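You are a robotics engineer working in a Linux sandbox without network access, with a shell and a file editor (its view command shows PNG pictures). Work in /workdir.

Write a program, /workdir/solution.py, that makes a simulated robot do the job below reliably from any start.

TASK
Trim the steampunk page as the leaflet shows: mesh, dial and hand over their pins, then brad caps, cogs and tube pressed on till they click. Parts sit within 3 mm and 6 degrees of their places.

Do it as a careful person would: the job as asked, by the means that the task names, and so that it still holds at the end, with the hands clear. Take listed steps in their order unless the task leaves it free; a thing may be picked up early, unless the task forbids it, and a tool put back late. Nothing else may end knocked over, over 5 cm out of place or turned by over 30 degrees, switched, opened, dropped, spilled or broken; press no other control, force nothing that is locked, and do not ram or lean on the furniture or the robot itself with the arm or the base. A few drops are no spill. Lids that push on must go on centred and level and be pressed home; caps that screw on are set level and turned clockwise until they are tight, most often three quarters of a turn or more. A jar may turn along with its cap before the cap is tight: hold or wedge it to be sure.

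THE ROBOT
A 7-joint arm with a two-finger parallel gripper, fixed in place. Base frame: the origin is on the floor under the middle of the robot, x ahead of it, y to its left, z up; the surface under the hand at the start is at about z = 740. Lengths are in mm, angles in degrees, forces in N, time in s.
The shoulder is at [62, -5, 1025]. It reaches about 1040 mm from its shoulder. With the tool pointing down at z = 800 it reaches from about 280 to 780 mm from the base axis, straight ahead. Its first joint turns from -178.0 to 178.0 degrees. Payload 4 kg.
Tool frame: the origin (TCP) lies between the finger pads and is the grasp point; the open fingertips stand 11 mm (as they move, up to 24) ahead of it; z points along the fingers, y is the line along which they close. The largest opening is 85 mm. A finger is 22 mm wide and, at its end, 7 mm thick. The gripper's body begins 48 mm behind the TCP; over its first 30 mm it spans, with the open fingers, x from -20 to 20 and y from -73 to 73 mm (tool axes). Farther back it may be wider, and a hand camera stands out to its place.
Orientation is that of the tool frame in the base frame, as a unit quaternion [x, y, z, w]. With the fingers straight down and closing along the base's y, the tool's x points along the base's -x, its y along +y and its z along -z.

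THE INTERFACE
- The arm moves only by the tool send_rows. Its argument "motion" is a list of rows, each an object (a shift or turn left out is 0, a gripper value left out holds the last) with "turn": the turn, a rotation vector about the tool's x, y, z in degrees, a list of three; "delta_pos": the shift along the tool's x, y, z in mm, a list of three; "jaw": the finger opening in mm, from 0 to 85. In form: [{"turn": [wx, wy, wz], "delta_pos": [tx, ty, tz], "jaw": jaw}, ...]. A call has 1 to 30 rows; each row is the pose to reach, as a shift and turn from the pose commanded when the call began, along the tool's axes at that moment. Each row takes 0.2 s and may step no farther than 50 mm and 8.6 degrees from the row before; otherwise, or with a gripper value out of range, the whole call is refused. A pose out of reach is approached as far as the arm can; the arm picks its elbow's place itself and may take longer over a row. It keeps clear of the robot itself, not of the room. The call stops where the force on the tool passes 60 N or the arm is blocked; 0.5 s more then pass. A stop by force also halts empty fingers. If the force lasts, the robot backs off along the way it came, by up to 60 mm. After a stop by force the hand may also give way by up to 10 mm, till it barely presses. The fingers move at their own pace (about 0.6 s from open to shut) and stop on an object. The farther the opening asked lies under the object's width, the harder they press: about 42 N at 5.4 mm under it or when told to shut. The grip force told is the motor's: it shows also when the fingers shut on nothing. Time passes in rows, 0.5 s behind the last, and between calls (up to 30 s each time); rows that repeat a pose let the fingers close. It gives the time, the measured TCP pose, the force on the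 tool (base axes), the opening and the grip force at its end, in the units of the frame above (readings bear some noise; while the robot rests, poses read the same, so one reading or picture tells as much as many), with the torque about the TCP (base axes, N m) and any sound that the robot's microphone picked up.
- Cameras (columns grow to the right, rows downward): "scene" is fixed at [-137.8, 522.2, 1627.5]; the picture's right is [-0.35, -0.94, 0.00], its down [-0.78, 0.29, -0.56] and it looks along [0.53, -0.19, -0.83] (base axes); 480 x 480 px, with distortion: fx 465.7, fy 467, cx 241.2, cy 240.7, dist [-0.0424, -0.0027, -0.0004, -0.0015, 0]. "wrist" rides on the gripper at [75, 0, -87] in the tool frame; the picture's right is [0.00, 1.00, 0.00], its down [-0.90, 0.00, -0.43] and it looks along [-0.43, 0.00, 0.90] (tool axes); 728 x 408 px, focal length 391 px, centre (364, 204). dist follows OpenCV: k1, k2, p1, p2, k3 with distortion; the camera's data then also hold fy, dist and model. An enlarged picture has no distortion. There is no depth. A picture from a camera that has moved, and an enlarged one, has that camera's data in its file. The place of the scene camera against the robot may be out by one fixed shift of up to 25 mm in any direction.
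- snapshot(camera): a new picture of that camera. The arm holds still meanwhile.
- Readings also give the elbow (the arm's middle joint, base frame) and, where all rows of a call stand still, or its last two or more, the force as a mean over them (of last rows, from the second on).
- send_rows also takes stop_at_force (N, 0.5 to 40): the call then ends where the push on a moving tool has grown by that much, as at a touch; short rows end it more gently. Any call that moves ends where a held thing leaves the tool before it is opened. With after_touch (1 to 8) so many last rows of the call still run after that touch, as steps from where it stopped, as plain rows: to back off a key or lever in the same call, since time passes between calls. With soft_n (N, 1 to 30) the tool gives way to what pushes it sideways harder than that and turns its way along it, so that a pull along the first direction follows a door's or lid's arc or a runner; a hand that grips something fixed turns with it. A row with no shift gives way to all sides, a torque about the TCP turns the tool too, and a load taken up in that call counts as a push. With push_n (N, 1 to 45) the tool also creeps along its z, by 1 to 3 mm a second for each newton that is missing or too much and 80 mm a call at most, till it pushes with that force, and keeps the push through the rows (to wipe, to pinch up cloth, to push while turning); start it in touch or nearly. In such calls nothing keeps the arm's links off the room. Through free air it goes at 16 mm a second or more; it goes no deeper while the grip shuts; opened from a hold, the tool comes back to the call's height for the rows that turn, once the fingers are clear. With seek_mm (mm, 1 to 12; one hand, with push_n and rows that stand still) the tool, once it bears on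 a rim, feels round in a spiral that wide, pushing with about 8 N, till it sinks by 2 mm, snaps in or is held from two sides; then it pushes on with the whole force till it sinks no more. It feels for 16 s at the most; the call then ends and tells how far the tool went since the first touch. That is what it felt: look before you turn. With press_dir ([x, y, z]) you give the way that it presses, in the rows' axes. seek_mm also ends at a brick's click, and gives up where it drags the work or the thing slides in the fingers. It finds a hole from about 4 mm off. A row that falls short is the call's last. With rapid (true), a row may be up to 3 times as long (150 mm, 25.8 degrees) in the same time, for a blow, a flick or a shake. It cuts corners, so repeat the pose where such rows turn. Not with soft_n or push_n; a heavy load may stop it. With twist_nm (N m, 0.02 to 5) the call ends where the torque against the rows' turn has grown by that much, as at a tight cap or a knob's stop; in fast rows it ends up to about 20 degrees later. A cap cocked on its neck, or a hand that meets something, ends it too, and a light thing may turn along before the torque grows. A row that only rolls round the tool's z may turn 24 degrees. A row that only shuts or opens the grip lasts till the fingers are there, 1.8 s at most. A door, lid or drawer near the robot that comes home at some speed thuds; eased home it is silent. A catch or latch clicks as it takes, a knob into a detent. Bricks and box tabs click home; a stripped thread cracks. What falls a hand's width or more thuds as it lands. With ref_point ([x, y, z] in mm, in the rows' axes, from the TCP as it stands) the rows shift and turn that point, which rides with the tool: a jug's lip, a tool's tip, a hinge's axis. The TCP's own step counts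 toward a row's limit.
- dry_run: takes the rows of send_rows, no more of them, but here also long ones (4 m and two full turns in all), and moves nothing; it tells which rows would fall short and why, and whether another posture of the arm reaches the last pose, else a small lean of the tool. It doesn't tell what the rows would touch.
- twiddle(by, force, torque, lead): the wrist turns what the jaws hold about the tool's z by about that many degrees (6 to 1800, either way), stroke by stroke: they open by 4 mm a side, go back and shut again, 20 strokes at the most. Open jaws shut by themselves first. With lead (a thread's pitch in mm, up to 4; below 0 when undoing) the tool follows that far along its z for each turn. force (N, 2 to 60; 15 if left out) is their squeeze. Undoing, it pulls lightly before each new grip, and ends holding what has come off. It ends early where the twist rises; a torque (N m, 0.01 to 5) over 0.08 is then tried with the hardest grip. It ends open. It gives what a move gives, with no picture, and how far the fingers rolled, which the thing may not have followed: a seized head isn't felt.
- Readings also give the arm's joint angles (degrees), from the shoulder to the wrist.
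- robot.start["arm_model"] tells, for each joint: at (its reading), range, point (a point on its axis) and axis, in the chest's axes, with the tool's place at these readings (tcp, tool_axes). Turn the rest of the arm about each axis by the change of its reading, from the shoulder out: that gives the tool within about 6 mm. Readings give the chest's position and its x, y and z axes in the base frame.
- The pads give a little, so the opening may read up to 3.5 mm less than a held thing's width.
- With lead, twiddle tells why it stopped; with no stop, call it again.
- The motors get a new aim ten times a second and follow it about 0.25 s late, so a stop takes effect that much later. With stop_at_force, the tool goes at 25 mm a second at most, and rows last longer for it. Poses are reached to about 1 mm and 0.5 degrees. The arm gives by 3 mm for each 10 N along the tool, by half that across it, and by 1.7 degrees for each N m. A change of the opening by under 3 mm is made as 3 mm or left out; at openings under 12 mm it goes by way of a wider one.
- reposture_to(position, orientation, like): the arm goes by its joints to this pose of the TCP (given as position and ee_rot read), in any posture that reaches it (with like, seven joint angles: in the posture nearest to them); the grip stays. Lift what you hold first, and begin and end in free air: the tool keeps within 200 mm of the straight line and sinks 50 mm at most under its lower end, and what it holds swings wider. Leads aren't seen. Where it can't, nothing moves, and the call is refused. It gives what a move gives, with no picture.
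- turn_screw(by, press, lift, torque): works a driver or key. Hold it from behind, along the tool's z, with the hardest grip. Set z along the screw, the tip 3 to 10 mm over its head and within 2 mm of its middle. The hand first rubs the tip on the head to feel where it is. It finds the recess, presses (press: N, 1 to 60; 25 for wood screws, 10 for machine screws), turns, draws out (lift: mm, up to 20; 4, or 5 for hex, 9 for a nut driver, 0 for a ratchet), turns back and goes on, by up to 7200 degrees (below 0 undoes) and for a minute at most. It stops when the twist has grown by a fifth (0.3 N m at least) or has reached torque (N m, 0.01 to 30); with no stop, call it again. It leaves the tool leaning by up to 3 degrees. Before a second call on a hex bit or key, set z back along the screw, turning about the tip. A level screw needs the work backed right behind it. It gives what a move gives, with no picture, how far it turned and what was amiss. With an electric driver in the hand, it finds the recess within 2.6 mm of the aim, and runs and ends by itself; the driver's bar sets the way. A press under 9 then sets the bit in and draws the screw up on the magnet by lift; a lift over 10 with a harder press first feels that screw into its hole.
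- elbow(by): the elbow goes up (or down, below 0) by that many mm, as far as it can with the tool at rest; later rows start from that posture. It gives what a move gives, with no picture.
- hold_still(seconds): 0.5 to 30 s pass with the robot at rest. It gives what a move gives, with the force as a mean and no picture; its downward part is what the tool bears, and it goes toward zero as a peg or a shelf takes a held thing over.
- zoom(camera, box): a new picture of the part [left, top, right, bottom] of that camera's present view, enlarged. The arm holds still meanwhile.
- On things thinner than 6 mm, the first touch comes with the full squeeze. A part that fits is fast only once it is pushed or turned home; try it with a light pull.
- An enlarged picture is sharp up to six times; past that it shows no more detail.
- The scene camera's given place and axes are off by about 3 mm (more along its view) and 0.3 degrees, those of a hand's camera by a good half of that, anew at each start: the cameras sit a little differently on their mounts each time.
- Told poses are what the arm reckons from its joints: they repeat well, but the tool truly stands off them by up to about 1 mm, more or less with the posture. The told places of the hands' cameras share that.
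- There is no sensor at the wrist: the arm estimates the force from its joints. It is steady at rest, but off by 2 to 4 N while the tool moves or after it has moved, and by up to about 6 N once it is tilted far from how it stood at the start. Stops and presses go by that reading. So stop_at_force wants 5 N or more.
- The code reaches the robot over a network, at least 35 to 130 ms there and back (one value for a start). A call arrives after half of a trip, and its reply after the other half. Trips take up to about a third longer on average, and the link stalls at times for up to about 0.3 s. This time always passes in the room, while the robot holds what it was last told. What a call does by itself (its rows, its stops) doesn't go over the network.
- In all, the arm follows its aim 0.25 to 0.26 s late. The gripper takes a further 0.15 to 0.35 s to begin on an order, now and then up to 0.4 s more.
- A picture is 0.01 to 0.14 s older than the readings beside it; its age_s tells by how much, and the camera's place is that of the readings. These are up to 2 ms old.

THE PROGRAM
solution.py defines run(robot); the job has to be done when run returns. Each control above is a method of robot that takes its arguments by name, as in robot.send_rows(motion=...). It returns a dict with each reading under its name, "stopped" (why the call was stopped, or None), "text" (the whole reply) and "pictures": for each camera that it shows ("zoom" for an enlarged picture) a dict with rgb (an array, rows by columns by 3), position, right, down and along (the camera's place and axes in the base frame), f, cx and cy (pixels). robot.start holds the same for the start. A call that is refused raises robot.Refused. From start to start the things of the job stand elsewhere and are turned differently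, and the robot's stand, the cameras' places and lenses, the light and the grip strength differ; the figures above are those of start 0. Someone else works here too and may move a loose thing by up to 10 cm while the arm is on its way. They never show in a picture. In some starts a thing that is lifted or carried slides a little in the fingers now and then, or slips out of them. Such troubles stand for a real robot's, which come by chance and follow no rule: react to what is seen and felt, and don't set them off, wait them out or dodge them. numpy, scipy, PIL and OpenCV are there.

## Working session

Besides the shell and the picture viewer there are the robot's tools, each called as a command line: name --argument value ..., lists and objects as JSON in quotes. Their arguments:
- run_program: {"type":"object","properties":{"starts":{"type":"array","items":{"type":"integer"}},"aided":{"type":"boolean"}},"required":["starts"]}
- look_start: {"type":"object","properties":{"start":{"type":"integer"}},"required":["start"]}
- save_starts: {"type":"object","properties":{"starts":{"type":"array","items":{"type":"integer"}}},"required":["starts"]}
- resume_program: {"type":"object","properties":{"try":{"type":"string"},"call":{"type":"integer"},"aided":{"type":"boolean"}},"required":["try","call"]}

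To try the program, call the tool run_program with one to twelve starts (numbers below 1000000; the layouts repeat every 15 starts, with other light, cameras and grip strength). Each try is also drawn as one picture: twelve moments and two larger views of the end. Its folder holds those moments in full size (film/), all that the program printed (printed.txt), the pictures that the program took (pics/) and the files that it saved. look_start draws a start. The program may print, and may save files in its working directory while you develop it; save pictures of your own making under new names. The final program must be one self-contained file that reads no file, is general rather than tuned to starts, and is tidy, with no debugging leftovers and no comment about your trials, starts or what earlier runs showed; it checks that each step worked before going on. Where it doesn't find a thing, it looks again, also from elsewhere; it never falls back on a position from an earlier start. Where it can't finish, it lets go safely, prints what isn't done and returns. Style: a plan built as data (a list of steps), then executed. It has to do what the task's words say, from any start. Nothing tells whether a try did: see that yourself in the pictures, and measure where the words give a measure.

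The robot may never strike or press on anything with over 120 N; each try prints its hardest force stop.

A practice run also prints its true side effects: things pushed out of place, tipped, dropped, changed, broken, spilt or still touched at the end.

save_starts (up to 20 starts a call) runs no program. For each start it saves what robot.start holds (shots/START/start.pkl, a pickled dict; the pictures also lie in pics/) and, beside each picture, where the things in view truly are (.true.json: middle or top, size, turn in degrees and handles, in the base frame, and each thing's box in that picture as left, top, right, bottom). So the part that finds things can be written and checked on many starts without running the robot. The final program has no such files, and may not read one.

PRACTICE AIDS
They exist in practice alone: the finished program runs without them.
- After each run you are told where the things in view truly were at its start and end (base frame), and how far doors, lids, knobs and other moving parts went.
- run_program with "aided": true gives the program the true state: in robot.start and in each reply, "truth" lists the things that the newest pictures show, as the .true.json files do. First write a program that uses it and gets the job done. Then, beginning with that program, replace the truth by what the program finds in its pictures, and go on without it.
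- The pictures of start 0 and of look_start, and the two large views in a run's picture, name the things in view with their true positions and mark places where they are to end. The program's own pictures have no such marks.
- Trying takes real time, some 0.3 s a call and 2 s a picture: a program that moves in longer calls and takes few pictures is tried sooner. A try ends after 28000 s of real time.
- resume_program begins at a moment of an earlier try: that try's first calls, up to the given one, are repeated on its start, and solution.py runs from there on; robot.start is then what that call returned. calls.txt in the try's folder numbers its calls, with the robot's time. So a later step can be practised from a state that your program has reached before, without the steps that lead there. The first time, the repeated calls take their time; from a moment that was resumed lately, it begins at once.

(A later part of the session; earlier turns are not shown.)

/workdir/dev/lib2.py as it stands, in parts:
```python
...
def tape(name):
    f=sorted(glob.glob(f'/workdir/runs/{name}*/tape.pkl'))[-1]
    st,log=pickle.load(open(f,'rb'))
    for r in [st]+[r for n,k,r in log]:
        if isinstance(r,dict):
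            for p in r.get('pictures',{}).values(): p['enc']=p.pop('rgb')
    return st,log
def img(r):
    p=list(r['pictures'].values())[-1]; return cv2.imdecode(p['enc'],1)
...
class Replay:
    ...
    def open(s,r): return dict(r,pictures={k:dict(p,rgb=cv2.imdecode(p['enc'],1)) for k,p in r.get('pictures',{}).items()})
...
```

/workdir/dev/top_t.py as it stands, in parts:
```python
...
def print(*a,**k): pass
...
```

```bash
cd /workdir && for s in 125 50 5 20 35 1; do echo "== $s"; grep "ROUND\|TAKE\|SHOVE\|TROUBLE\|GOT\|FAILED\|Trace\|Error" runs/051_start$s/log.txt | cut -c1-150; done
```

```text
== 125
ROUND 0 34.7
TAKE at [176. 154. -8.] slant 92 lean 8 -> 8 tilt 92 up [-0.18 -0.98 -0.03]
TAKE at [189. 20. 1.] slant 88 lean 2 -> 45 tilt 46 up [ 0. -0.72 0.69]
TAKE at [197. 20. -1.] slant 1 lean 1 -> 0 tilt 0 up [ 0. -0. 1.]
GOT 143.4
ROUND 1 157.9
TAKE at [-246. -115. 1.] slant 1 lean 1 -> 0 tilt 0 up [ 0. -0. 1.]
GOT 219.8
ROUND 2 227.6
TAKE at [-139. -20. 0.] slant 2 lean 2 -> 0 tilt 0 up [ 0. -0. 1.]
GOT 271.5
ROUND 3 287.3
TAKE at [242. 8. 0.] slant 90 lean 0 -> 45 tilt 46 up [0. 0.72 0.69]
TAKE at [243. 8. -0.] slant 1 lean 1 -> 0 tilt 0 up [ 0. -0. 1.]
GOT 376.3
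ROUND 4 383.5
TAKE at [-185. -23. 1.] slant 90 lean 1 -> 45 tilt 46 up [0. 0.72 0.69]
TAKE at [-196. -30. 0.] slant 2 lean 2 -> 0 tilt 0 up [ 0. -0. 1.]
GOT 463.2
ROUND 5 474.8
TAKE at [-192. -35. 1.] slant 89 lean 59 -> 11 tilt 20 up [-0.12 0.32 0.94]
TAKE at [-189. -29. 1.] slant 1 lean 1 -> 0 tilt 0 up [ 0. -0. 1.]
GOT 558.0
== 50
ROUND 0 33.9
TAKE at [177. 154. -8.] slant 93 lean 7 -> 7 tilt 93 up [-0.15 -0.99 -0.05]
TAKE at [191. 19. 1.] slant 91 lean 61 -> 30 tilt 0 up [-0. 0. 1.]
GOT 133.1
TROUBLE the arm cannot get there
ROUND 1 146.5
TAKE at [-83. -75. 5.] slant 90 lean 50 -> 8 tilt 35 up [ 0. -0.57 0.82]
TAKE at [-160. -80. -0.] slant 0 lean 0 -> 0 tilt 0 up [-0. 0. 1.]
GOT 239.9
ROUND 2 252.6
TAKE at [213. -91. 0.] slant 0 lean 0 -> 0 tilt 0 up [-0. 0. 1.]
GOT 311.8
ROUND 3 326.6
TAKE at [-213. -73. 0.] slant 0 lean 0 -> 0 tilt 0 up [-0. 0. 1.]
GOT 384.2
ROUND 4 392.1
TAKE at [220. 8. -0.] slant 92 lean 2 -> 45 tilt 46 up [ 0. -0.72 0.69]
TAKE at [226. 10. -0.] slant 0 lean 0 -> 0 tilt 0 up [-0. 0. 1.]
GOT 478.9
ROUND 5 488.0
TAKE at [299. -12. 0.] slant 89 lean 59 -> 11 tilt 20 up [-0.12 0.32 0.94]
TAKE at [278. -1. -0.] slant 0 lean 0 -> 0 tilt 0 up [-0. 0. 1.]
GOT 577.5
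== 5
ROUND 0 33.6
TAKE at [176. 154. -9.] slant 92 lean 9 -> 9 tilt 92 up [-0.13 -0.99 -0.03]
TAKE at [190. 20. 1.] slant 86 lean 4 -> 44 tilt 46 up [ 0. -0.72 0.69]
TAKE at [188. 17. 0.] slant 0 lean 0 -> 0 tilt 0 up [0. 0. 1.]
GOT 138.6
ROUND 1 147.0
TAKE at [ 232. -134. 1.] slant 87 lean 57 -> 30 tilt 0 up [0. 0. 1.]
GOT 212.0
ROUND 2 223.6
TAKE at [182. -40. -1.] slant 177 lean 53 -> 25 tilt 105 up [ 0.95 -0.17 -0.26]
TAKE at [189. -32. 1.] slant 92 lean 52 -> 8 tilt 35 up [ 0. -0.57 0.82]
TROUBLE it has moved
TROUBLE it was not found
TROUBLE it was not found
TROUBLE it was not found
TROUBLE it was not found
FAILED
== 20
ROUND 0 33.3
TAKE at [177. 154. -9.] slant 90 lean 9 -> 55 tilt 35 up [-0.2 -0.54 0.82]
TROUBLE out of reach
TAKE at [177. 154. -9.] slant 88 lean 2 -> 45 tilt 46 up [ 0. -0.72 0.69]
TAKE at [195. 19. 0.] slant 0 lean 0 -> 0 tilt 0 up [ 0. -0. 1.]
GOT 119.8
ROUND 1 131.7
SHOVE at [-132. -60. -1.] slant 179
TROUBLE there is no way to take it
SHOVE at [-132. -61. -0.] slant 179
TAKE at [-132. -75. -0.] slant 179 lean 61 -> 15 tilt 105 up [ 0.84 -0.48 -0.26]
TROUBLE it was not found
TROUBLE it was not found
TROUBLE it was not found
TROUBLE it was not found
FAILED
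== 35
ROUND 0 33.1
TAKE at [177. 154. -9.] slant 89 lean 11 -> 55 tilt 35 up [-0.2 -0.54 0.82]
TAKE at [193. 18. 0.] slant 0 lean 0 -> 0 tilt 0 up [0. 0. 1.]
GOT 110.5
ROUND 1 125.1
TAKE at [331. -51. -10.] slant 179 lean 1 -> 1 tilt 179 up [ 0. 0.02 -1. ]
TAKE at [280. -40. -0.] slant 180 lean 20 -> 55 tilt 105 up [ 0.95 0.17 -0.26]
TAKE at [275. -34. 8.] slant 89 lean 6 -> 45 tilt 46 up [0.46 0.55 0.69]
TAKE at [263. -37. 0.] slant 1 lean 1 -> 0 tilt 0 up [0. 0. 1.]
GOT 305.4
ROUND 2 313.1
SHOVE at [ 211. -165. -8.] slant 91
SHOVE at [ 226. -169. -9.] slant 92
TAKE at [ 239. -169. -9.] slant 0 lean 0 -> 0 tilt 0 up [0. 0. 1.]
GOT 451.9
ROUND 3 461.3
TAKE at [236. -86. 0.] slant 0 lean 0 -> 0 tilt 0 up [0. 0. 1.]
GOT 519.6
ROUND 4 532.6
TAKE at [221. -77. 0.] slant 92 lean 42 -> 16 tilt 35 up [-0.2 0.54 0.82]
TAKE at [216. -80. 1.] slant 0 lean 0 -> 0 tilt 0 up [0. 0. 1.]
GOT 617.4
ROUND 5 634.1
TAKE at [ 162. -104. 0.] slant 1 lean 1 -> 0 tilt 0 up [0. 0. 1.]
GOT 696.9
== 1
ROUND 0 31.9
TAKE at [246. 115. 0.] slant 0 lean 0 -> 0 tilt 0 up [ 0. -0. 1.]
GOT 83.4
ROUND 1 90.5
TAKE at [-233. -80. 0.] slant 179 lean 19 -> 55 tilt 105 up [ 0.95 0.17 -0.26]
TAKE at [-258. -89. 1.] slant 90 lean 1 -> 45 tilt 46 up [0. 0.72 0.69]
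TAKE at [-264. -94. 0.] slant 0 lean 0 -> 0 tilt 0 up [ 0. -0. 1.]
GOT 241.1
ROUND 2 253.1
TAKE at [159. -6. -1.] slant 2 lean 2 -> 0 tilt 0 up [ 0. -0. 1.]
GOT 295.7
ROUND 3 307.9
TAKE at [-221. -111. 2.] slant 20 lean 11 -> 10 tilt 0 up [ 0. -0. 1.]
GOT 355.8
ROUND 4 373.1
TAKE at [168. 37. -0.] slant 2 lean 2 -> 0 tilt 0 up [ 0. -0. 1.]
GOT 441.2
ROUND 5 449.9
TAKE at [114. -37. 0.] slant 0 lean 0 -> 0 tilt 0 up [ 0. -0. 1.]
GOT 505.6
```

```bash
cd /workdir && cat src/f_g_ground.py && grep -n "close\|seen\|hunch\|pre \|TAKE\|TROUBLE" runs/051_start5/log.txt | sed -n 30,90p | cut -c1-140; grep -n "close\|seen\|hunch\|pre \|TAKE\|TROUBLE" runs/051_start20/log.txt | tail -32 | cut -c1-140
```

```text
# ---------------------------------------------------------------- the table

TABLE_TOP = 740.0  # in the base frame
TABLE, BOARD = -13.0, -4.0  # these and all further heights are in the page's frame
CRUISE = 42.0
PINS = [(40, 62, 24), (40, 98, 12), (-50, 71, 10.2), (-50, -1, 10.2),
        (50, -70, 10.2), (16.4, -36.4, 10.2), (44.7, -16.6, 10.2)]
FIXTURES = ([(box(620, 290), BOARD), (box(187, 251), 0)]
            + [(box(9, 184, (x, 0)), 4) for x in (-98.5, 98.5)] + [(box(124, 9, (0, y)), 4) for y in (-130.5, 130.5)]
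            + [(circle(2, (x, y)), z) for x, y, z in PINS] + [(box(6, 21, (x, -88)), 11.5) for x in (-65, -27)]
            + [(box(7, 4, (x, y)), 2) for x in (-277, -239) for y in (71, 90)]
            + [(circle(2, at), 2) for at in ((167, 61), (252, 81))]
            + [(box(36, 6, (-165, y)), 4) for y in (43, 87)])


class Ground:
    """How high everything on the table stands, on a 1 mm grid of the page's frame."""
    LOW = np.array([-750, -500])
    TILTS = np.array([nudge((0, 0, 0, a, b, 0)) for a, b in itertools.product(np.arange(-21, 22, 1.5), repeat=2)
                      if math.hypot(a, b) < 22])

    def __init__(self, page, leaflet, things=()):
        self.frame = inv(page)
        self.z = np.full((1200, 1500), TABLE, np.float32)
        for outline, z in FIXTURES:
            self.add(outline, z)
        for thing in things:
            for outlines, z0, z1 in thing.kind.shape.slabs:
                p = apply(self.frame @ thing.T, np.vstack([at_height(outlines[0], z) for z in (z0, z1)]))
                self.add(p[:, :2], p[:, 2].max())
        left, right = np.array(leaflet, float)
        back = unit(right - left)[::-1] * (-1, 1)
        for depth in range(0, 130, 2):
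            behind = np.array([end + d * back for end in (left, right) for d in (depth, 200)])
            self.add(behind, TABLE + 2.1 * (depth + 2))
        self.grown = {0: self.z}

    def add(self, outline, z):
        hull = cv2.convexHull(np.round(outline - self.LOW).astype(np.int32))
        x, y, w, h = cv2.boundingRect(hull)
        patch = self.z[max(y, 0):y + h, max(x, 0):x + w]
        if patch.size:
            np.maximum(patch, cv2.fillConvexPoly(patch.copy(), hull - (max(x, 0), max(y, 0)), float(z)), out=patch)

    def clearance(self, T, points, margin=1):
        """How far the points stay above everything at the pose or poses T, with all things taken
        to be wider by margin (mm)."""
        if margin not in self.grown:
            disc = cv2.getStructuringElement(cv2.MORPH_ELLIPSE, (2 * abs(margin) + 1,) * 2)
            self.grown[margin] = (cv2.dilate if margin > 0 else cv2.erode)(self.z, disc)
        F = np.float32(self.frame @ T)
        x, y, z = np.moveaxis(F[..., :3, :3] @ np.float32(points.T) + F[..., :3, 3:], -2, 0)
        i, j = (np.clip(v - low + 0.5, 0, n - 1).astype(int) for v, low, n in zip((x, y), self.LOW, self.z.shape[::-1]))
        return (z - self.grown[margin][j, i]).min(-1)

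    def settle(self, T, points):
        """The pose in which a plate that is at T comes to rest."""
        poses = pose(turn('z', bearing(T[:3, 0])), T[:3, 3]) @ self.TILTS
        drops = self.clearance(poses, points, 0)
        return shift(z=-drops.max()) @ poses[drops.argmax()]

    def misfit(self, kind, T):
        """How far a part at the pose T would float or be sunk in."""
        return max(0, self.clearance(T, kind.points, 2), -self.clearance(T, kind.points, -2))


def spot_page(view):
    """Poses of what may be the page, a pale oblong in a rim of wood, in a view; best first."""
    cell, grid = 5, np.arange(-900, 901, 5)
    uv = view.grid(shift(z=TABLE_TOP - TABLE), grid, grid)
    rgb, seen = view.sample(uv) + 5, view.shows(uv)
    blue = np.log(rgb[..., 2] / rgb[..., 0])
    pale = np.float32(np.clip((blue - np.percentile(blue[seen], 25)) / 0.25 - 0.4, 0, 1) * seen)
    scores = []
    for yaw in range(0, 180, 4):
        outlines = [np.round(spin(box(*size), yaw) / cell + 45).astype(np.int32)
                    for size in ((177, 241), (200, 264), (270, 310))]
        masks = [cv2.fillPoly(np.zeros((91, 91), np.float32), part, 1) for part in (outlines[:1], outlines[1:])]
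        scores.append(sum(cv2.filter2D(layer, -1, m / m.sum()) for layer, m in zip((pale, seen - pale), masks)))
    best, found = functools.reduce(np.maximum, scores), []
    while best.max() > 1.1 and len(found) < 3:
        j, i = np.unravel_index(best.argmax(), best.shape)
        found.append(pose(turn('z', 4 * np.argmax([s[j, i] for s in scores])), (grid[i], grid[j], TABLE_TOP - TABLE)))
        cv2.circle(best, (int(i), int(j)), 30, 0, -1)
    return found


def locate_page(shape, view):
    """How well a hand camera view shows the page, and its pose."""
    found = [(0, None)]
    for guess in spot_page(view)[:1]:
        attitudes = [guess[:3, :3] @ turn('z', half + a) for half in (0, 180) for a in np.arange(-9, 10, 1.5)]
        for _, T in search(shape, [view], guess[:3, 3], attitudes, 24, 2.0)[:3]:
            T = fit(shape, [view], T, 6, spread=(20, 20, 10, 0.1, 0.1, 5))
            found.append((agreement(shape, [view], T), T))
    return max(found, key=lambda f: f[0])


def best_twin(kind, views, T):
    return max((T @ S for S in kind.twins), key=lambda U: merit(kind.shape, views, U))


def locate_held(kind, view, T):
    """The agreement and pose of a part that was at T in the fingers and may have slid in them."""
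    shape, tool = kind.shape, view.tool
    step = min(8, math.degrees(1.9 / shape.radius))
    turns = [np.arange(-(most // step), most // step + 1) * step for most in (32, 20 * (kind.period > 0))]
    attitudes = [Rot.from_rotvec(pitch * tool[:3, 1], degrees=True).as_matrix() @ T[:3, :3] @ turn('z', yaw)
                 for pitch, yaw in itertools.product(*turns)]
    found = [(0.07, fit(shape, [view], T, 1.6, spread=(1, 1, 0.5, 1, 1, 2)))]
    for _, U in search(shape, [view], apply(T, shape.middle), attitudes, 14, 0.7)[:4]:
        found.append((0, fit(shape, [view], U, 1.6, spread=(2, 2, 2, 3, 3, 3))))
    _, T = max(found, key=lambda f: f[0] + merit(shape, [view], f[1]))
    if kind.name == 'mesh':
        T = fit(shape, [view], best_twin(kind, [view], T), 1.0, spread=(1, 1, 0.5, 1, 1, 2))
    return agreement(shape, [view], T), T


def locate(kind, views, centre, ground):
    """The merit and pose of a part of this kind that lies near the centre, from close views."""
    shape, found = kind.shape, []
    ways = [(0, kind.rest, 0), (0.03, kind.rest, kind.lean)]
    for doubt, rest, lean in ways + [way for R in kind.tumbled for way in ((0.06, R, 0), (0.08, R, 25))]:
        for score, T in search(shape, views, centre, kind.attitudes(rest, lean), 10, 0.7)[:3]:
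            T = fit(shape, views, best_twin(kind, views, fit(shape, views, T, 1.6)), 1.0)
            options = [T]
            level = pose(kind.upright(T[:3, :3]), T[:3, 3])
            if not kind.lies and norm(offset(level, T)[3:]) < math.degrees(0.9 / shape.radius):
                level = shift(z=-ground.clearance(level, kind.points, -2)) @ level
                options.append(fit(shape, views, level, 1.6, spread=(3, 3, 0.02, 0.02, 0.02, 10)))
            for T, bonus in zip(options, (0, 0.06)):
                found.append((merit(shape, views, T) + bonus - doubt - 0.06 * min(4, max(0, ground.misfit(kind, T) - 1)), T))
    score, T = max(found, key=lambda f: f[0])
    return score, T if kind.period else T @ pose(turn('z', bearing(T[2, :2]) + 90))


def locate_seated(kind, views, seat):
    """The agreement and pose of a part that should be at about its seat."""
    shape = kind.shape
    spotted = search(shape, views, apply(seat, shape.middle), kind.attitudes(kind.rest, 0), 4, 0.7)
    starts = [seat, shift(z=2) @ seat] + [T for _, T in spotted[:2]]
    found = [fit(shape, views, best_twin(kind, views, fit(shape, views, T, 2.5)), 1.0) for T in starts]
    T = max(found, key=lambda T: merit(shape, views, T))
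    return agreement(shape, views, T), kind.nearest(T, seat)


class Survey:
    """Several views joined to one picture of the table from above, 1 mm to the pixel, between two corners."""

    def __init__(self, views, page, low, high):
        self.views, self.page, self.low, self.size = views, page, np.array(low), np.subtract(high, low)
        self.x, self.y = np.arange(low[0], high[0]), np.arange(low[1], high[1])[:, None]
        blank = np.zeros(self.size[::-1], np.float32)
        self.maps = {name: blank.copy() for name in ('busy', 'red', 'teal', 'grey', 'dark')}
        self.inside, self.source, self.tone = blank.copy(), blank.astype(np.uint8), np.dstack([blank] * 3)
        for k, view in enumerate(views):
            corners = view.cast(view.size * [(0, 0), (1, 0), (0, 1), (1, 1)], page[2, 3] + BOARD)
            corners = apply(inv(page), corners)[:, :2] - low
            first, last = (np.clip(c, 0, self.size).astype(int) for c in (corners.min(0) - 15, corners.max(0) + 15))
            if (last - first > 15).all():
                self.enter(k, slice(first[1], last[1]), slice(first[0], last[0]))

    def enter(self, k, rows, columns):
        """Draws a view into that part of the maps, where it shows it better than the views before."""
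        view = self.views[k]
        uv = view.grid(self.page @ shift(z=BOARD), self.x[columns], self.y[rows, 0])
        rgb, inside = view.sample(uv), cv2.distanceTransform(view.shows(uv).astype(np.uint8), cv2.DIST_L2, 3)
        tone = np.log(rgb / np.float32(view.wood) + 0.08)
        gx, gy = np.gradient(tone, axis=(0, 1))
        xx, yy, xy = (cv2.GaussianBlur(f.sum(-1), (0, 0), 3) for f in (gx * gx, gy * gy, gx * gy))
        better = inside > np.maximum(self.inside[rows, columns], 3)
        busy = (xx + yy) / 2 - np.hypot((xx - yy) / 2, xy) > 7e-4
        for name, layer in self.maps.items():
            layer[rows, columns][better] = busy[better] if name == 'busy' else view.tint(rgb[better], name)
        for layer, values in ((self.inside, inside[better]), (self.source, k), (self.tone, tone[better])):
            layer[rows, columns][better] = values

    def compare(self, before):
        """Leaves in the maps only what has come onto the page since that survey."""
        page = (np.abs(self.x) < 108) & (np.abs(self.y) < 140) & (self.inside > 0) & (before.inside > 0)
        tone = self.tone - np.median((self.tone - before.tone)[page], 0)
        changed = np.maximum(tone - cv2.dilate(before.tone, None), cv2.erode(before.tone, None) - tone).max(-1) > 0.1
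        changed = cv2.morphologyEx(np.float32(changed & page), cv2.MORPH_CLOSE, np.ones((7, 7)))
        self.maps = {name: changed.copy() for name in self.maps}

    def blank(self, outline):
        hull = cv2.convexHull(np.round(outline - self.low).astype(np.int32))
        for layer in self.maps.values():
            cv2.fillConvexPoly(layer, hull, 0)

    def explain(self, thing):
        """Takes a thing that is known out of the maps."""
        i = np.clip(np.round(apply(inv(self.page), thing.middle)[:2] - self.low).astype(int), 0, self.size - 1)
        view = self.views[self.source[i[1], i[0]]]
        seen = view.cast(view.project(apply(thing.T, thing.kind.points)), self.page[2, 3] + BOARD)
        self.blank(apply(inv(self.page), seen)[:, :2])

    def leaflet(self):
        """The two ends of the leaflet's foot; the leaflet is taken out of the maps."""
        pale = (self.maps['grey'] > 0.3) & (self.maps['teal'] < 0.3) & (self.y > 140)
        labels, _ = ndimage.label(pale)
        spans = [(s[1].stop - s[1].start, k + 1) for k, s in enumerate(ndimage.find_objects(labels))]
        mask = np.isin(labels, [k for span, k in spans if span > 70])
        columns = np.flatnonzero(mask.any(0))
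        if not len(columns):
            return [(-330, 240), (330, 240)]
        foot = np.c_[columns, mask[:, columns].argmax(0)] + self.low
        lines = [(np.abs(d - at) < 2, angle, at) for angle in np.arange(-35, 35, 0.5)
                 for d in [foot @ polar(1, angle + 90)] for at in np.percentile(d, (3, 15, 30))]
        on, angle, at = max(lines, key=lambda line: line[0].sum())
        along = foot[on] @ polar(1, angle)
        unseen = max(0, 420 - np.ptp(along))
        ends = along.min() - 8 - unseen * (angle < 4), along.max() + 8 + unseen * (angle > -4)
        left, right, left_back, right_back = (polar(s, angle) + polar(at + d, angle + 90) for d in (-1, 300) for s in ends)
        self.blank(np.array([left, right, left_back, right_back]))
        return [left, right]

    def seek(self, kind, ground, sure=0.9):
        """What may be parts of this kind, each with its score; best first."""
        name, radius, full = kind.sign
        disc = cv2.getStructuringElement(cv2.MORPH_ELLIPSE, (2 * radius + 1,) * 2).astype(np.float32)
        share = cv2.filter2D(self.maps[name], -1, disc / disc.sum())
        if name == 'grey':
            share *= cv2.blur(self.maps['busy'], (13, 13)) > 0.5
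        share = cv2.GaussianBlur(share, (0, 0), radius / 5)
        flat = [R for rest in [kind.rest, *kind.tumbled] for R in kind.attitudes(rest, 0, 2.4)]
        found = []
        while share.max() > sure * full and len(found) < 200:
            j, i = np.unravel_index(share.argmax(), share.shape)
            cv2.circle(share, (int(i), int(j)), 11, 0, -1)
            spot = apply(self.page, (*(self.low + (i, j)), BOARD))
            view = self.views[self.source[j, i]]
            floor = spot[2] - ground.clearance(shift(*spot), skin((-6, -6, 0), (6, 6, 0), 6), -2)
            centre = view.cast(view.project(spot), floor + (kind.rest @ kind.shape.middle)[2] + 7 * kind.lies)
            found.append(search(kind.shape, [view], centre, flat, 10, 1.0)[0] + (view,))
        found.sort(key=lambda f: -f[0])
        tilted = kind.attitudes(kind.rest, kind.lean, 3.0)
        for k, (score, T, view) in enumerate(found[:6]):
            if score < 0.45:
                other, U = search(kind.shape, [view], apply(T, kind.shape.middle), tilted, 8, 1.0)[0]
                if other - 0.03 > score:
                    found[k] = other - 0.03, U, view
        apart = []
        for score, T, view in sorted(found, key=lambda f: -f[0]):
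            thing = Thing(kind, T)
            if all(norm(thing.middle - other.middle) > 1.3 * kind.shape.radius for _, other in apart):
                apart.append((score, thing))
        return apart


48: close hand 0.51 [ 232.2 -133.6 0.6] tilt 81
49: close hand 0.78 [ 231.8 -133.7 0.6] tilt 87
51:TAKE at [ 232. -134. 1.] slant 87 lean 57 -> 30 tilt 0 up [0. 0. 1.]
52: pre 0.86 [ 0.2 0.1 -0.1 -0. 0.1 -0.2]
58: seen mesh 0.58 [-166. 68. -3.]
59: seen dial 0.68 [227. 97. -0.]
60: seen large cog 0.59 [-271. -16. 3.]
61: seen middle cog 0.44 [-193. -157. -6.]
62: seen tube 0.65 [-300. 164. -6.]
63: seen small cog 0.35 [-318. -138. -6.]
64: seen hand 0.55 [181. -40. 0.]
65: seen cap 0.59 [161. -83. 2.]
66: seen cap 0.58 [302. -86. 2.]
67: seen cap 0.55 [ 285. -124. 2.]
68: close hand 0.60 [182. -40.1 -0.6] tilt 177
71:TAKE at [182. -40. -1.] slant 177 lean 53 -> 25 tilt 105 up [ 0.95 -0.17 -0.26]
72: pre 0.88 [-0.1 0. 0.1 0. 0. -0.5]
76: close hand 0.39 [188.6 -31.8 0.5] tilt 92
77: close hand 0.17 [187. -34.2 0. ] tilt 0
80:TAKE at [189. -32. 1.] slant 92 lean 52 -> 8 tilt 35 up [ 0. -0.57 0.82]
82: pre 0.26 [-0.3 0. -0. -0. 0. -0.1]
83:TROUBLE it has moved
84: close hand 0.21 [189.1 -32. 1. ] tilt 90
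85: close hand 0.15 [185.5 -39.7 0. ] tilt 0
87: seen mesh 0.57 [-166. 68. -3.]
88: seen dial 0.71 [228. 97. -0.]
89: seen large cog 0.57 [-271. -15. 3.]
90: seen middle cog 0.44 [-193. -157. -6.]
91: seen tube 0.66 [-300. 163. -6.]
92: seen small cog 0.36 [-318. -138. -6.]
93: seen cap 0.60 [161. -84. 2.]
94: seen cap 0.59 [301. -86. 2.]
95: seen cap 0.58 [ 284. -124. 2.]
96: hunch hand 0.17 [-94. -73. 8.]
97: close hand 0.16 [-90.9 -67.9 9.7] tilt 82
98: close hand -0.08 [-99.9 -76.6 8. ] tilt 0
99: seen mesh 0.63 [-165. 66. -3.]
100: seen dial 0.66 [228. 97. -0.]
101: seen large cog 0.61 [-271. -16. 3.]
102: seen middle cog 0.41 [-192. -159. -6.]
103: seen tube 0.63 [-300. 164. -6.]
104: seen small cog 0.33 [-316. -136. 3.]
105: seen cap 0.62 [301. -87. 2.]
106: seen cap 0.55 [161. -84. 2.]
107: seen cap 0.55 [ 284. -124. 2.]
108: hunch hand 0.22 [97. 47. 8.]
109: close hand 0.16 [88.8 51.8 9.6] tilt 104
110: close hand 0.15 [108. 43. 6.6] tilt 103
111: seen mesh 0.62 [-164. 66. -3.]
112: seen dial 0.67 [228. 97. -0.]
113: seen large cog 0.61 [-271. -15. 3.]
114: seen middle cog 0.41 [-192. -159. -6.]
115: seen tube 0.65 [-300. 164. -6.]
116: seen small cog 0.38 [-318. -137. -6.]
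117: seen cap 0.60 [301. -87. 2.]
118: seen cap 0.57 [161. -84. 2.]
119: seen cap 0.56 [ 284. -124. 2.]
120: hunch hand 0.26 [ 97. -36. 8.]
121: close hand 0.04 [ 88.8 -42.6 10.8] tilt 108
122: seen mesh 0.62 [-165. 66. -3.]
123: seen dial 0.67 [228. 97. -0.]
312: seen tube 0.63 [-300. 164. -6.]
313: seen small cog 0.38 [-316. -137. -6.]
314: seen cap 0.62 [300. -88. 2.]
315: seen cap 0.60 [161. -84. 2.]
316: seen cap 0.58 [ 284. -125. 2.]
317: hunch hand -0.40 [-94. -72. 8.]
318: close hand 0.06 [-99.3 -65. 11.8] tilt 98
319: seen mesh 0.63 [-164. 66. -3.]
320: seen dial 0.69 [228. 96. -0.]
321: seen large cog 0.62 [-271. -15. 3.]
322: seen middle cog 0.38 [-191. -158. -6.]
323: seen tube 0.63 [-299. 165. -6.]
324: seen small cog 0.35 [-316. -136. 3.]
325: seen cap 0.63 [301. -88. 2.]
326: seen cap 0.58 [161. -84. 2.]
327: seen cap 0.58 [ 284. -125. 2.]
328: hunch hand -0.18 [ 13. -119. 8.]
329: close hand 0.13 [ 9.6 -121.1 4.8] tilt 114
330: close hand 0.00 [ -1.8 -119. 9. ] tilt 110
331: seen mesh 0.63 [-164. 67. -3.]
332: seen dial 0.68 [228. 96. -0.]
333: seen large cog 0.63 [-271. -15. 3.]
334: seen middle cog 0.38 [-191. -158. -6.]
335: seen tube 0.61 [-300. 165. -6.]
336: seen small cog 0.36 [-316. -137. -6.]
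337: seen cap 0.64 [301. -88. 2.]
338: seen cap 0.58 [161. -84. 2.]
339: seen cap 0.53 [ 284. -125. 2.]
340: hunch hand 0.10 [ -9. -119. 8.]
341: close hand 0.18 [ -17.1 -120.5 6.5] tilt 113
342: close hand -0.07 [ -18.8 -117.5 4. ] tilt 0
343:TROUBLE it was not found
```

```bash
cd /workdir && cat src/b_vis.py
```

```text
# ---------------------------------------------------------------- seeing

class Shape:
    """A rigid thing as the edges that a camera may see and the space that it fills."""
    CELL = 0.25

    def __init__(self, step):
        self.step = step
        self.marks = np.zeros((0, 7))
        self.barrels, self.slabs, self.cells = [], [], None
        self.middle, self.sketches = np.zeros(3), {}
        self.colour, self.spots = None, None

    def line(self, outline, z, shade=0):
        """An edge at the height z; shade is 1 where its inside is darker, -1 where lighter."""
        p = np.vstack([outline, outline[:1]])
        arc = np.r_[0, np.cumsum(norm(np.diff(p, axis=0), axis=1))]
        n = max(1, round(arc[-1] / self.step))
        s = (np.arange(n) + .5) * arc[-1] / n
        before, here, after = (np.c_[np.interp(s + d, arc, p[:, 0]), np.interp(s + d, arc, p[:, 1]), np.full(n, z)]
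                               for d in (-.25, 0, .25))
        straight = norm(after - before, axis=1) > 0.48
        self.marks = np.vstack([self.marks, np.c_[here, unit(after - before), np.full(n, shade)][straight]])
        return self

    def plate(self, outlines, z0, z1):
        """A flat piece: its outer outline, then those of its holes."""
        for o in outlines:
            self.line(o, z0).line(o, z1)
        self.slabs.append((outlines, z0, z1))
        return self

    def lathe(self, profile, rings=(), bore=0.0):
        """A round piece from (radius, height) pairs; rings are the pairs that show as edges."""
        for (r0, z0), (r1, z1) in zip(profile, profile[1:]):
            if r0 == r1:
                self.barrels.append((r0, z0, z1))
            cuts = np.linspace(0, 1, 2 if r0 == r1 else 6)
            for a, b in zip(cuts, cuts[1:]):
                rim = circle(min(r0 + (r1 - r0) * a, r0 + (r1 - r0) * b))
                self.slabs.append(([rim] + ([circle(bore)] if bore else []), z0 + (z1 - z0) * a, z0 + (z1 - z0) * b))
        for r, z in rings:
            self.line(circle(r), z)
        return self

    def fill(self):
        corners = np.vstack([at_height(o[0], z) for o, z0, z1 in self.slabs for z in (z0, z1)])
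        self.low, self.high = corners.min(0), corners.max(0)
        self.middle = (self.low + self.high) / 2
        self.radius = norm(corners - self.middle, axis=1).max()
        self.origin = self.low - 2 * self.CELL
        nx, ny, nz = np.ceil((self.high - self.origin) / self.CELL).astype(int) + 3
        self.cells = np.zeros((nz, ny, nx), bool)
        heights = self.origin[2] + np.arange(nz) * self.CELL
        for outlines, z0, z1 in self.slabs:
            mask = np.zeros((ny, nx), np.uint8)
            polygons = [np.round((o - self.origin[:2]) / self.CELL * 16).astype(np.int32) for o in outlines]
            cv2.fillPoly(mask, polygons, 1, shift=4)
            self.cells[(heights >= z0 - 1e-6) & (heights <= z1 + 1e-6)] |= mask > 0
        self.cells = ndimage.binary_erosion(self.cells)
        return self

    def paint(self, colour, z0, z1, radius=99.0):
        """Names the colour that the thing has between two heights."""
        p = np.random.default_rng(0).uniform(self.low, self.high, (20000, 3))
        p = p[self.inside(p) & (p[:, 2] > z0) & (p[:, 2] < z1) & (norm(p[:, :2], axis=1) < radius)]
        along = np.linspace(p[:, 0].min(), p[:, 0].max(), 44)[2:-2]
        self.colour, self.spots = colour, p[np.abs(p[:, :1] - along).argmin(0)]
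        return self

    def inside(self, p):
        i = np.clip(np.round((p - self.origin) / self.CELL).astype(int), 0, np.array(self.cells.shape[::-1]) - 1)
        return self.cells[i[..., 2], i[..., 1], i[..., 0]]

    def edges(self, eye):
        """The edge marks (point, direction, shade) that show from the eye, in the thing's frame."""
        marks = [self.marks]
        for r, z0, z1 in self.barrels:
            if norm(eye[:2]) > 3 * r:
                for side in (-1, 1):
                    x, y = polar(r, bearing(eye) + side * math.degrees(math.acos(r / norm(eye[:2]))))
                    marks += [[x, y, z, 0, 0, 1, 0] for z in np.arange(z0 + self.step / 2, z1, self.step)]
        marks = np.vstack(marks)
        if self.cells is not None:
            marks = marks[~self.inside(marks[:, None, :3] + unit(eye - marks[:, :3])[:, None] * SIGHT[:, None]).any(1)]
        return marks

    def sketch(self, eye):
        """A sample of the edge marks that show from about that direction."""
        key = tuple(np.round(4 * unit(eye - self.middle)))
        if key not in self.sketches:
            marks = self.edges(self.middle + 200 * unit(np.array(key)))
            self.sketches[key] = np.random.default_rng(0).permutation(marks)[:160].copy()
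        return self.sketches[key]


SIGHT = np.r_[0.4:3:0.4, 3:20:1.0]  # steps along a line of sight
COLOUR = 0.3  # the weight of colour beside edges


class View:
    """A picture and the pose of its camera."""

    def __init__(self, pic, mount=np.eye(4), wood=(205, 160, 108)):
        self.rgb, self.wood = np.ascontiguousarray(pic['rgb']), np.asarray(wood, float)
        self.told = pose(Rot.from_matrix(np.array([pic['right'], pic['down'], pic['along']]).T).as_matrix(), pic['position'])
        self.T = self.told @ mount
        self.f = np.array([pic['f'], pic.get('fy', pic['f'])], float)
        self.c = np.array([pic['cx'], pic['cy']], float) - 0.5
        self.size = np.array(self.rgb.shape[1::-1])
        if np.any(pic.get('dist', 0)):
            K = np.array([[self.f[0], 0, self.c[0]], [0, self.f[1], self.c[1]], [0, 0, 1]])
            self.rgb = cv2.undistort(self.rgb, K, np.array(pic['dist'], float))
        self.blocked = np.zeros(self.rgb.shape[:2], np.uint8)
        self.tool, self.gap = None, 0  # a held part shows between the fingers

    def project(self, points, T=None):
        T = self.T if T is None else T
        d = (np.asarray(points, float) - T[:3, 3]) @ T[:3, :3]
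        return self.c + self.f * d[..., :2] / np.maximum(d[..., 2:], 1)

    def grid(self, T, xs, ys):
        """The pixels of a grid in the plane z = 0 of the frame T, a row for each of the ys."""
        return np.array([self.project(apply(T, np.c_[xs, np.full((len(xs), 2), (y, 0))])) for y in ys], np.float32)

    def cast(self, uv, z):
        """Where the pixels' rays meet the level z."""
        uv = np.asarray(uv, float)
        d = np.concatenate([(uv - self.c) / self.f, np.ones(uv.shape[:-1] + (1,))], -1) @ self.T[:3, :3].T
        return self.T[:3, 3] + d * (z - self.T[2, 3]) / np.minimum(d[..., 2:], -1e-3)

    def scale(self, point):
        """Pixels per mm at the point."""
        return self.f[0] / max(1, (point - self.T[:3, 3]) @ self.T[:3, 2])

    def frames(self, uv):
        return ((uv > 2) & (uv < self.size - 3)).all(-1)

    def shows(self, uv):
        i = np.clip(np.round(uv).astype(int), 0, self.size - 1)
        return self.frames(uv) & (self.blocked[i[..., 1], i[..., 0]] == 0)

    def hide(self, points):
        """Leaves out the patch of the picture that the points span."""
        cv2.fillConvexPoly(self.blocked, cv2.convexHull(np.round(self.project(points)).astype(np.int32)), 1)

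    @functools.lru_cache(maxsize=6)
    def smooth(self, sigma):
        return cv2.GaussianBlur(self.rgb.astype(np.float32), (0, 0), sigma)

    def sample(self, uv, sigma=1.0):
        flat = np.asarray(uv, np.float32).reshape(len(uv), -1, 2)
        rgb = cv2.remap(self.smooth(sigma), flat, None, cv2.INTER_LINEAR, borderMode=cv2.BORDER_REPLICATE)
        return rgb.reshape(np.shape(uv)[:-1] + (3,))

    def tint(self, rgb, name):
        """How surely, 0 to 1, these colours are of the named sort; the board's wood is the reference."""
        r, g, b = np.moveaxis(np.log(rgb / self.wood + 0.08), -1, 0)
        return np.clip({'red': 4 * (r + b - 2 * g - 0.25), 'teal': 4 * (g - r - 0.35), 'grey': 7 * (b - r - 0.16),
                        'tan': 8 * (0.3 - b + r), 'dark': np.maximum(7 * (b - r - 0.16), -4 * (r + 0.8))}[name], 0, 1)

    def outline(self, shape, T):
        """The shape's edge marks in view at the pose T, their pixels and their normals."""
        marks = shape.edges(apply(inv(T), self.T[:3, 3]))
        uv = self.project(apply(T, marks[:, :3]))
        along = unit(self.project(apply(T, marks[:, :3] + 0.1 * marks[:, 3:6])) - uv)
        ok = self.shows(uv)
        if self.tool is not None:
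            ok |= self.frames(uv) & (np.abs(apply(inv(self.tool) @ T, marks[:, :3])[:, 1]) < self.gap / 2)
        return marks[ok], uv[ok], along[ok, ::-1] * (1, -1)

    def match(self, shape, T, reach):
        """For the shape's edge points the picture's edges within reach (pixels) and their weights."""
        marks, uv, normal = self.outline(shape, T)
        points = marks[:, :3]
        if not len(points):
            return points, uv, normal, np.zeros(0)
        step = max(0.5, reach / 10)
        s = np.arange(-round(reach / step) - 2, round(reach / step) + 3) * step
        side = normal[:, ::-1] * (1, -1)
        line = uv[:, None] + s[:, None] * normal[:, None]
        sigma = 0.8 if reach < 6 else 1.5
        left, mid, right = (self.sample(line + k * sigma * side[:, None], sigma) for k in (-1, 0, 1))
        slope = ((left + mid + right)[:, 2:] - (left + mid + right)[:, :-2]) / (6 * step)
        across = norm(slope, axis=-1)
        along = norm(right - left, axis=-1)[:, 1:-1] / (2 * sigma)
        g, s = across[:, 1:-1], s[2:-2]
        peak = (g >= across[:, :-2]) & (g > across[:, 2:]) & (along[:, 1:-1] < 0.7 * g)
        peak &= slope[:, 1:-1].sum(-1) * marks[:, 6:] <= 0
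        strength = g / (g + 4.0)
        k = np.argmax(peak * strength * np.exp(-0.7 * (s / reach) ** 2), 1)
        n = np.arange(len(k))
        a, b, c = across[n, k], across[n, k + 1], across[n, k + 2]
        found = s[k] + step * np.clip(0.5 * (a - c) / np.minimum(a - 2 * b + c, -1e-6), -1, 1)
        return points, uv + found[:, None] * normal, normal, peak[n, k] * strength[n, k] ** 2


def fit(shape, views, T, reach, spread=(20, 20, 20, 40, 40, 40)):
    """The pose near T at which the shape's edges lie on those in the views. reach is how far off
    T may be (mm); spread says how far (mm, degrees, in the thing's axes) it may differ from T."""
    prior, stiff = T, 1 / np.array(spread, float)
    for mm in [r for r in (6, 4, 2.5, 1.6, 1.0, 0.6) if r <= reach] + [0.4, 0.25]:
        found = []
        for v in views:
            px = max(1.5, mm * v.scale(T[:3, 3]))
            found.append((v, px) + v.match(shape, T, px))
        for _ in range(3):
            H, b = np.diag(stiff ** 2), -stiff ** 2 * offset(prior, T)
            for v, px, points, target, normal, weight in found:
                if not len(points):
                    continue
                C = inv(v.T) @ T
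                d = apply(C, points)
                miss = ((v.c + v.f * d[:, :2] / d[:, 2:] - target) * normal).sum(1)
                pull = normal * v.f / d[:, 2:]
                g = np.c_[pull, -(pull * d[:, :2]).sum(1) / d[:, 2]] @ C[:3, :3]
                J = np.c_[g, np.radians(np.cross(points, g))]
                w = weight / (1 + (miss / (0.35 * px)) ** 2) ** 2 / (0.7 * px) ** 2
                H, b = H + J.T @ (J * w[:, None]), b - J.T @ (w * miss)
            T = T @ nudge(np.linalg.solve(H, b))
    return T


def agreement(shape, views, T):
    """The share of the shape's edges, 0 to 1, that the views show where the pose T puts them."""
    total = count = 0
    for v in views:
        px = max(1.2, 0.25 * v.scale(T[:3, 3]))
        weight = v.match(shape, T, px)[-1]
        total, count = total + np.minimum(1, 2 * weight).sum(), count + len(weight)
    return total / max(count, 0.15 * len(shape.marks))


class Chart:
    """A view redrawn from above round a point, as how clearly an edge of each direction shows."""
    BINS = 12

    def __init__(self, shape, view, centre, reach, cell):
        self.shape, self.eye, self.centre, self.cell = shape, view.T[:3, 3], centre, cell
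        self.n, self.m = math.ceil(1.3 * shape.radius / cell), math.ceil(reach / cell)
        axis = np.arange(-2 * (self.n + self.m), 2 * (self.n + self.m) + 1) * cell / 2
        uv = view.grid(shift(*centre), axis, axis).swapaxes(0, 1)
        rgb = view.sample(uv, max(0.6, round(0.3 * cell * view.scale(centre), 1)))
        gx, gy = np.gradient(np.sqrt(rgb + 8), axis=(0, 1))
        xx, yy, xy = (gx * gx).sum(-1), (gy * gy).sum(-1), (gx * gy).sum(-1)
        weight = cv2.erode(view.shows(uv).astype(np.uint8), None) / (xx + yy + 0.015)
        a, b = (cv2.GaussianBlur(f * weight, (0, 0), 1.2)[::2, ::2] for f in (xx - yy, 2 * xy))
        layers = [-a * math.cos(t) - b * math.sin(t) for t in np.arange(self.BINS) * 2 * np.pi / self.BINS]
        if shape.colour:
            layers.append(view.tint(rgb[::2, ::2], shape.colour))
        self.patches = np.lib.stride_tricks.sliding_window_view(np.float32(layers), (2 * self.m + 1,) * 2, axis=(1, 2))

    def flatten(self, p):
        return (self.eye + (p - self.eye) * (self.centre[2] - self.eye[2]) / (p[:, 2:] - self.eye[2]) - self.centre)[:, :2]

    def gather(self, layer, p):
        i = np.clip(np.round(p / self.cell).astype(int) + self.n, 0, 2 * self.n)
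        return self.patches[layer, i[:, 0], i[:, 1]].sum(0) / len(p)

    def best(self, R):
        """The best score of the shape in this attitude, and where its middle then seems to be."""
        T = pose(R, self.centre - R @ self.shape.middle)
        marks = self.shape.sketch((self.eye - T[:3, 3]) @ R)
        p = self.flatten(apply(T, marks[:, :3]))
        d = self.flatten(apply(T, marks[:, :3] + marks[:, 3:6])) - p
        score = self.gather(np.round(np.arctan2(d[:, 1], d[:, 0]) / np.pi * self.BINS).astype(int) % self.BINS, p)
        if self.shape.colour:
            score += COLOUR * (self.gather(self.BINS, self.flatten(apply(T, self.shape.spots))) - 1)
        k = np.unravel_index(score.argmax(), score.shape)
        return score[k], self.centre + np.r_[np.array(k) - self.m, 0] * self.cell


def search(shape, views, centre, attitudes, reach, cell):
    """For each attitude the score and pose at which the shape suits the views best; best first."""
    charts, found = [Chart(shape, v, centre, reach, cell) for v in views], []
    for R in attitudes:
        scores, spots = zip(*(c.best(R) for c in charts))
        middle, apart = spots[0], 0
        if len(charts) > 1:
            across = [np.eye(3) - np.outer(ray, ray) for ray in (unit(s - c.eye) for s, c in zip(spots, charts))]
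            middle = np.linalg.solve(sum(across), sum(A @ s for A, s in zip(across, spots)))
            apart = norm(across[0] @ (middle - spots[0])) + max(0, abs(middle[2] - centre[2]) - 12)
        found.append((np.mean(scores) - 0.03 * apart, pose(R, middle - R @ shape.middle)))
    return sorted(found, key=lambda f: -f[0])


def merit(shape, views, T):
    """How well the views bear out the shape's edges and colour at the pose T."""
    if not shape.colour:
        return agreement(shape, views, T)
    tint = np.mean([v.tint(v.sample(v.project(apply(T, shape.spots))), shape.colour) for v in views])
    return agreement(shape, views, T) + COLOUR * (tint - 1)
```

```bash
cd /workdir && cat > dev/w1.py <<'E'
exec(open('/workdir/dev/lib2.py').read())
ims=[]
for name in ('051_start5','051_start20','051_start35'):
    st,log=tape(name)
    got=[]
    for i,(n,k,r) in enumerate(log):
        if n=='zoom' and isinstance(r,dict):
            t=[t for t in (r.get('truth') or []) if 'watch hand' in t['name']]
            if t and t[0]['centre'][2]>758 and k['box'][2]-k['box'][0]<330:
                got.append((i,t[0]))
    print(name,[(i,t['centre'],t.get('yaw'),t.get('tilt')) for i,t in got][:14])
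    pick=[g for g in got if g[1]['centre'][2]<768][:4]
    ims.append(np.hstack([cv2.resize(img(log[i][2])[:,:,::-1],(480,270)) for i,t in pick]+[np.zeros((270,480,3),np.uint8)]*(4-len(pick))))
cv2.imwrite('/tmp/w1.png',np.vstack(ims))
E
OMP_NUM_THREADS=1 python dev/w1.py
```

```text
051_start5 [(41, [527.0, 365.0, 800.0], 176.0, 90), (96, [215.0, 533.0, 802.0], -21.0, 35), (215, [541.0, 335.0, 803.0], 32.0, 44), (264, [576.0, 287.0, 801.0], 28.0, 21)]
051_start20 [(44, [527.0, 363.0, 802.0], 36.0, 48), (106, [223.0, 541.0, 810.0], -116.0, 104), (112, [221.0, 545.0, 763.0], -143.0, 90), (115, [221.0, 545.0, 763.0], -143.0, 90), (117, [221.0, 545.0, 763.0], -143.0, 90), (119, [221.0, 545.0, 763.0], -143.0, 90), (133, [221.0, 545.0, 763.0], -143.0, 90), (135, [221.0, 545.0, 763.0], -143.0, 90), (137, [221.0, 545.0, 763.0], -143.0, 90), (139, [221.0, 545.0, 763.0], -143.0, 90), (273, [221.0, 545.0, 763.0], -143.0, 90), (275, [221.0, 545.0, 763.0], -143.0, 90), (277, [221.0, 545.0, 763.0], -143.0, 90), (279, [221.0, 545.0, 763.0], -143.0, 90)]
051_start35 [(40, [527.0, 363.0, 802.0], 31.0, 36), (91, [548.0, 259.0, 799.0], 15.0, 180), (109, [548.0, 259.0, 812.0], -20.0, 106), (115, [546.0, 264.0, 763.0], 41.0, 90), (117, [546.0, 264.0, 763.0], 41.0, 90), (119, [546.0, 264.0, 763.0], 41.0, 90), (122, [546.0, 264.0, 763.0], 41.0, 90), (124, [546.0, 264.0, 763.0], 41.0, 90), (131, [546.0, 271.0, 808.0], 124.0, 47), (272, [477.0, 273.0, 801.0], 28.0, 38)]
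```

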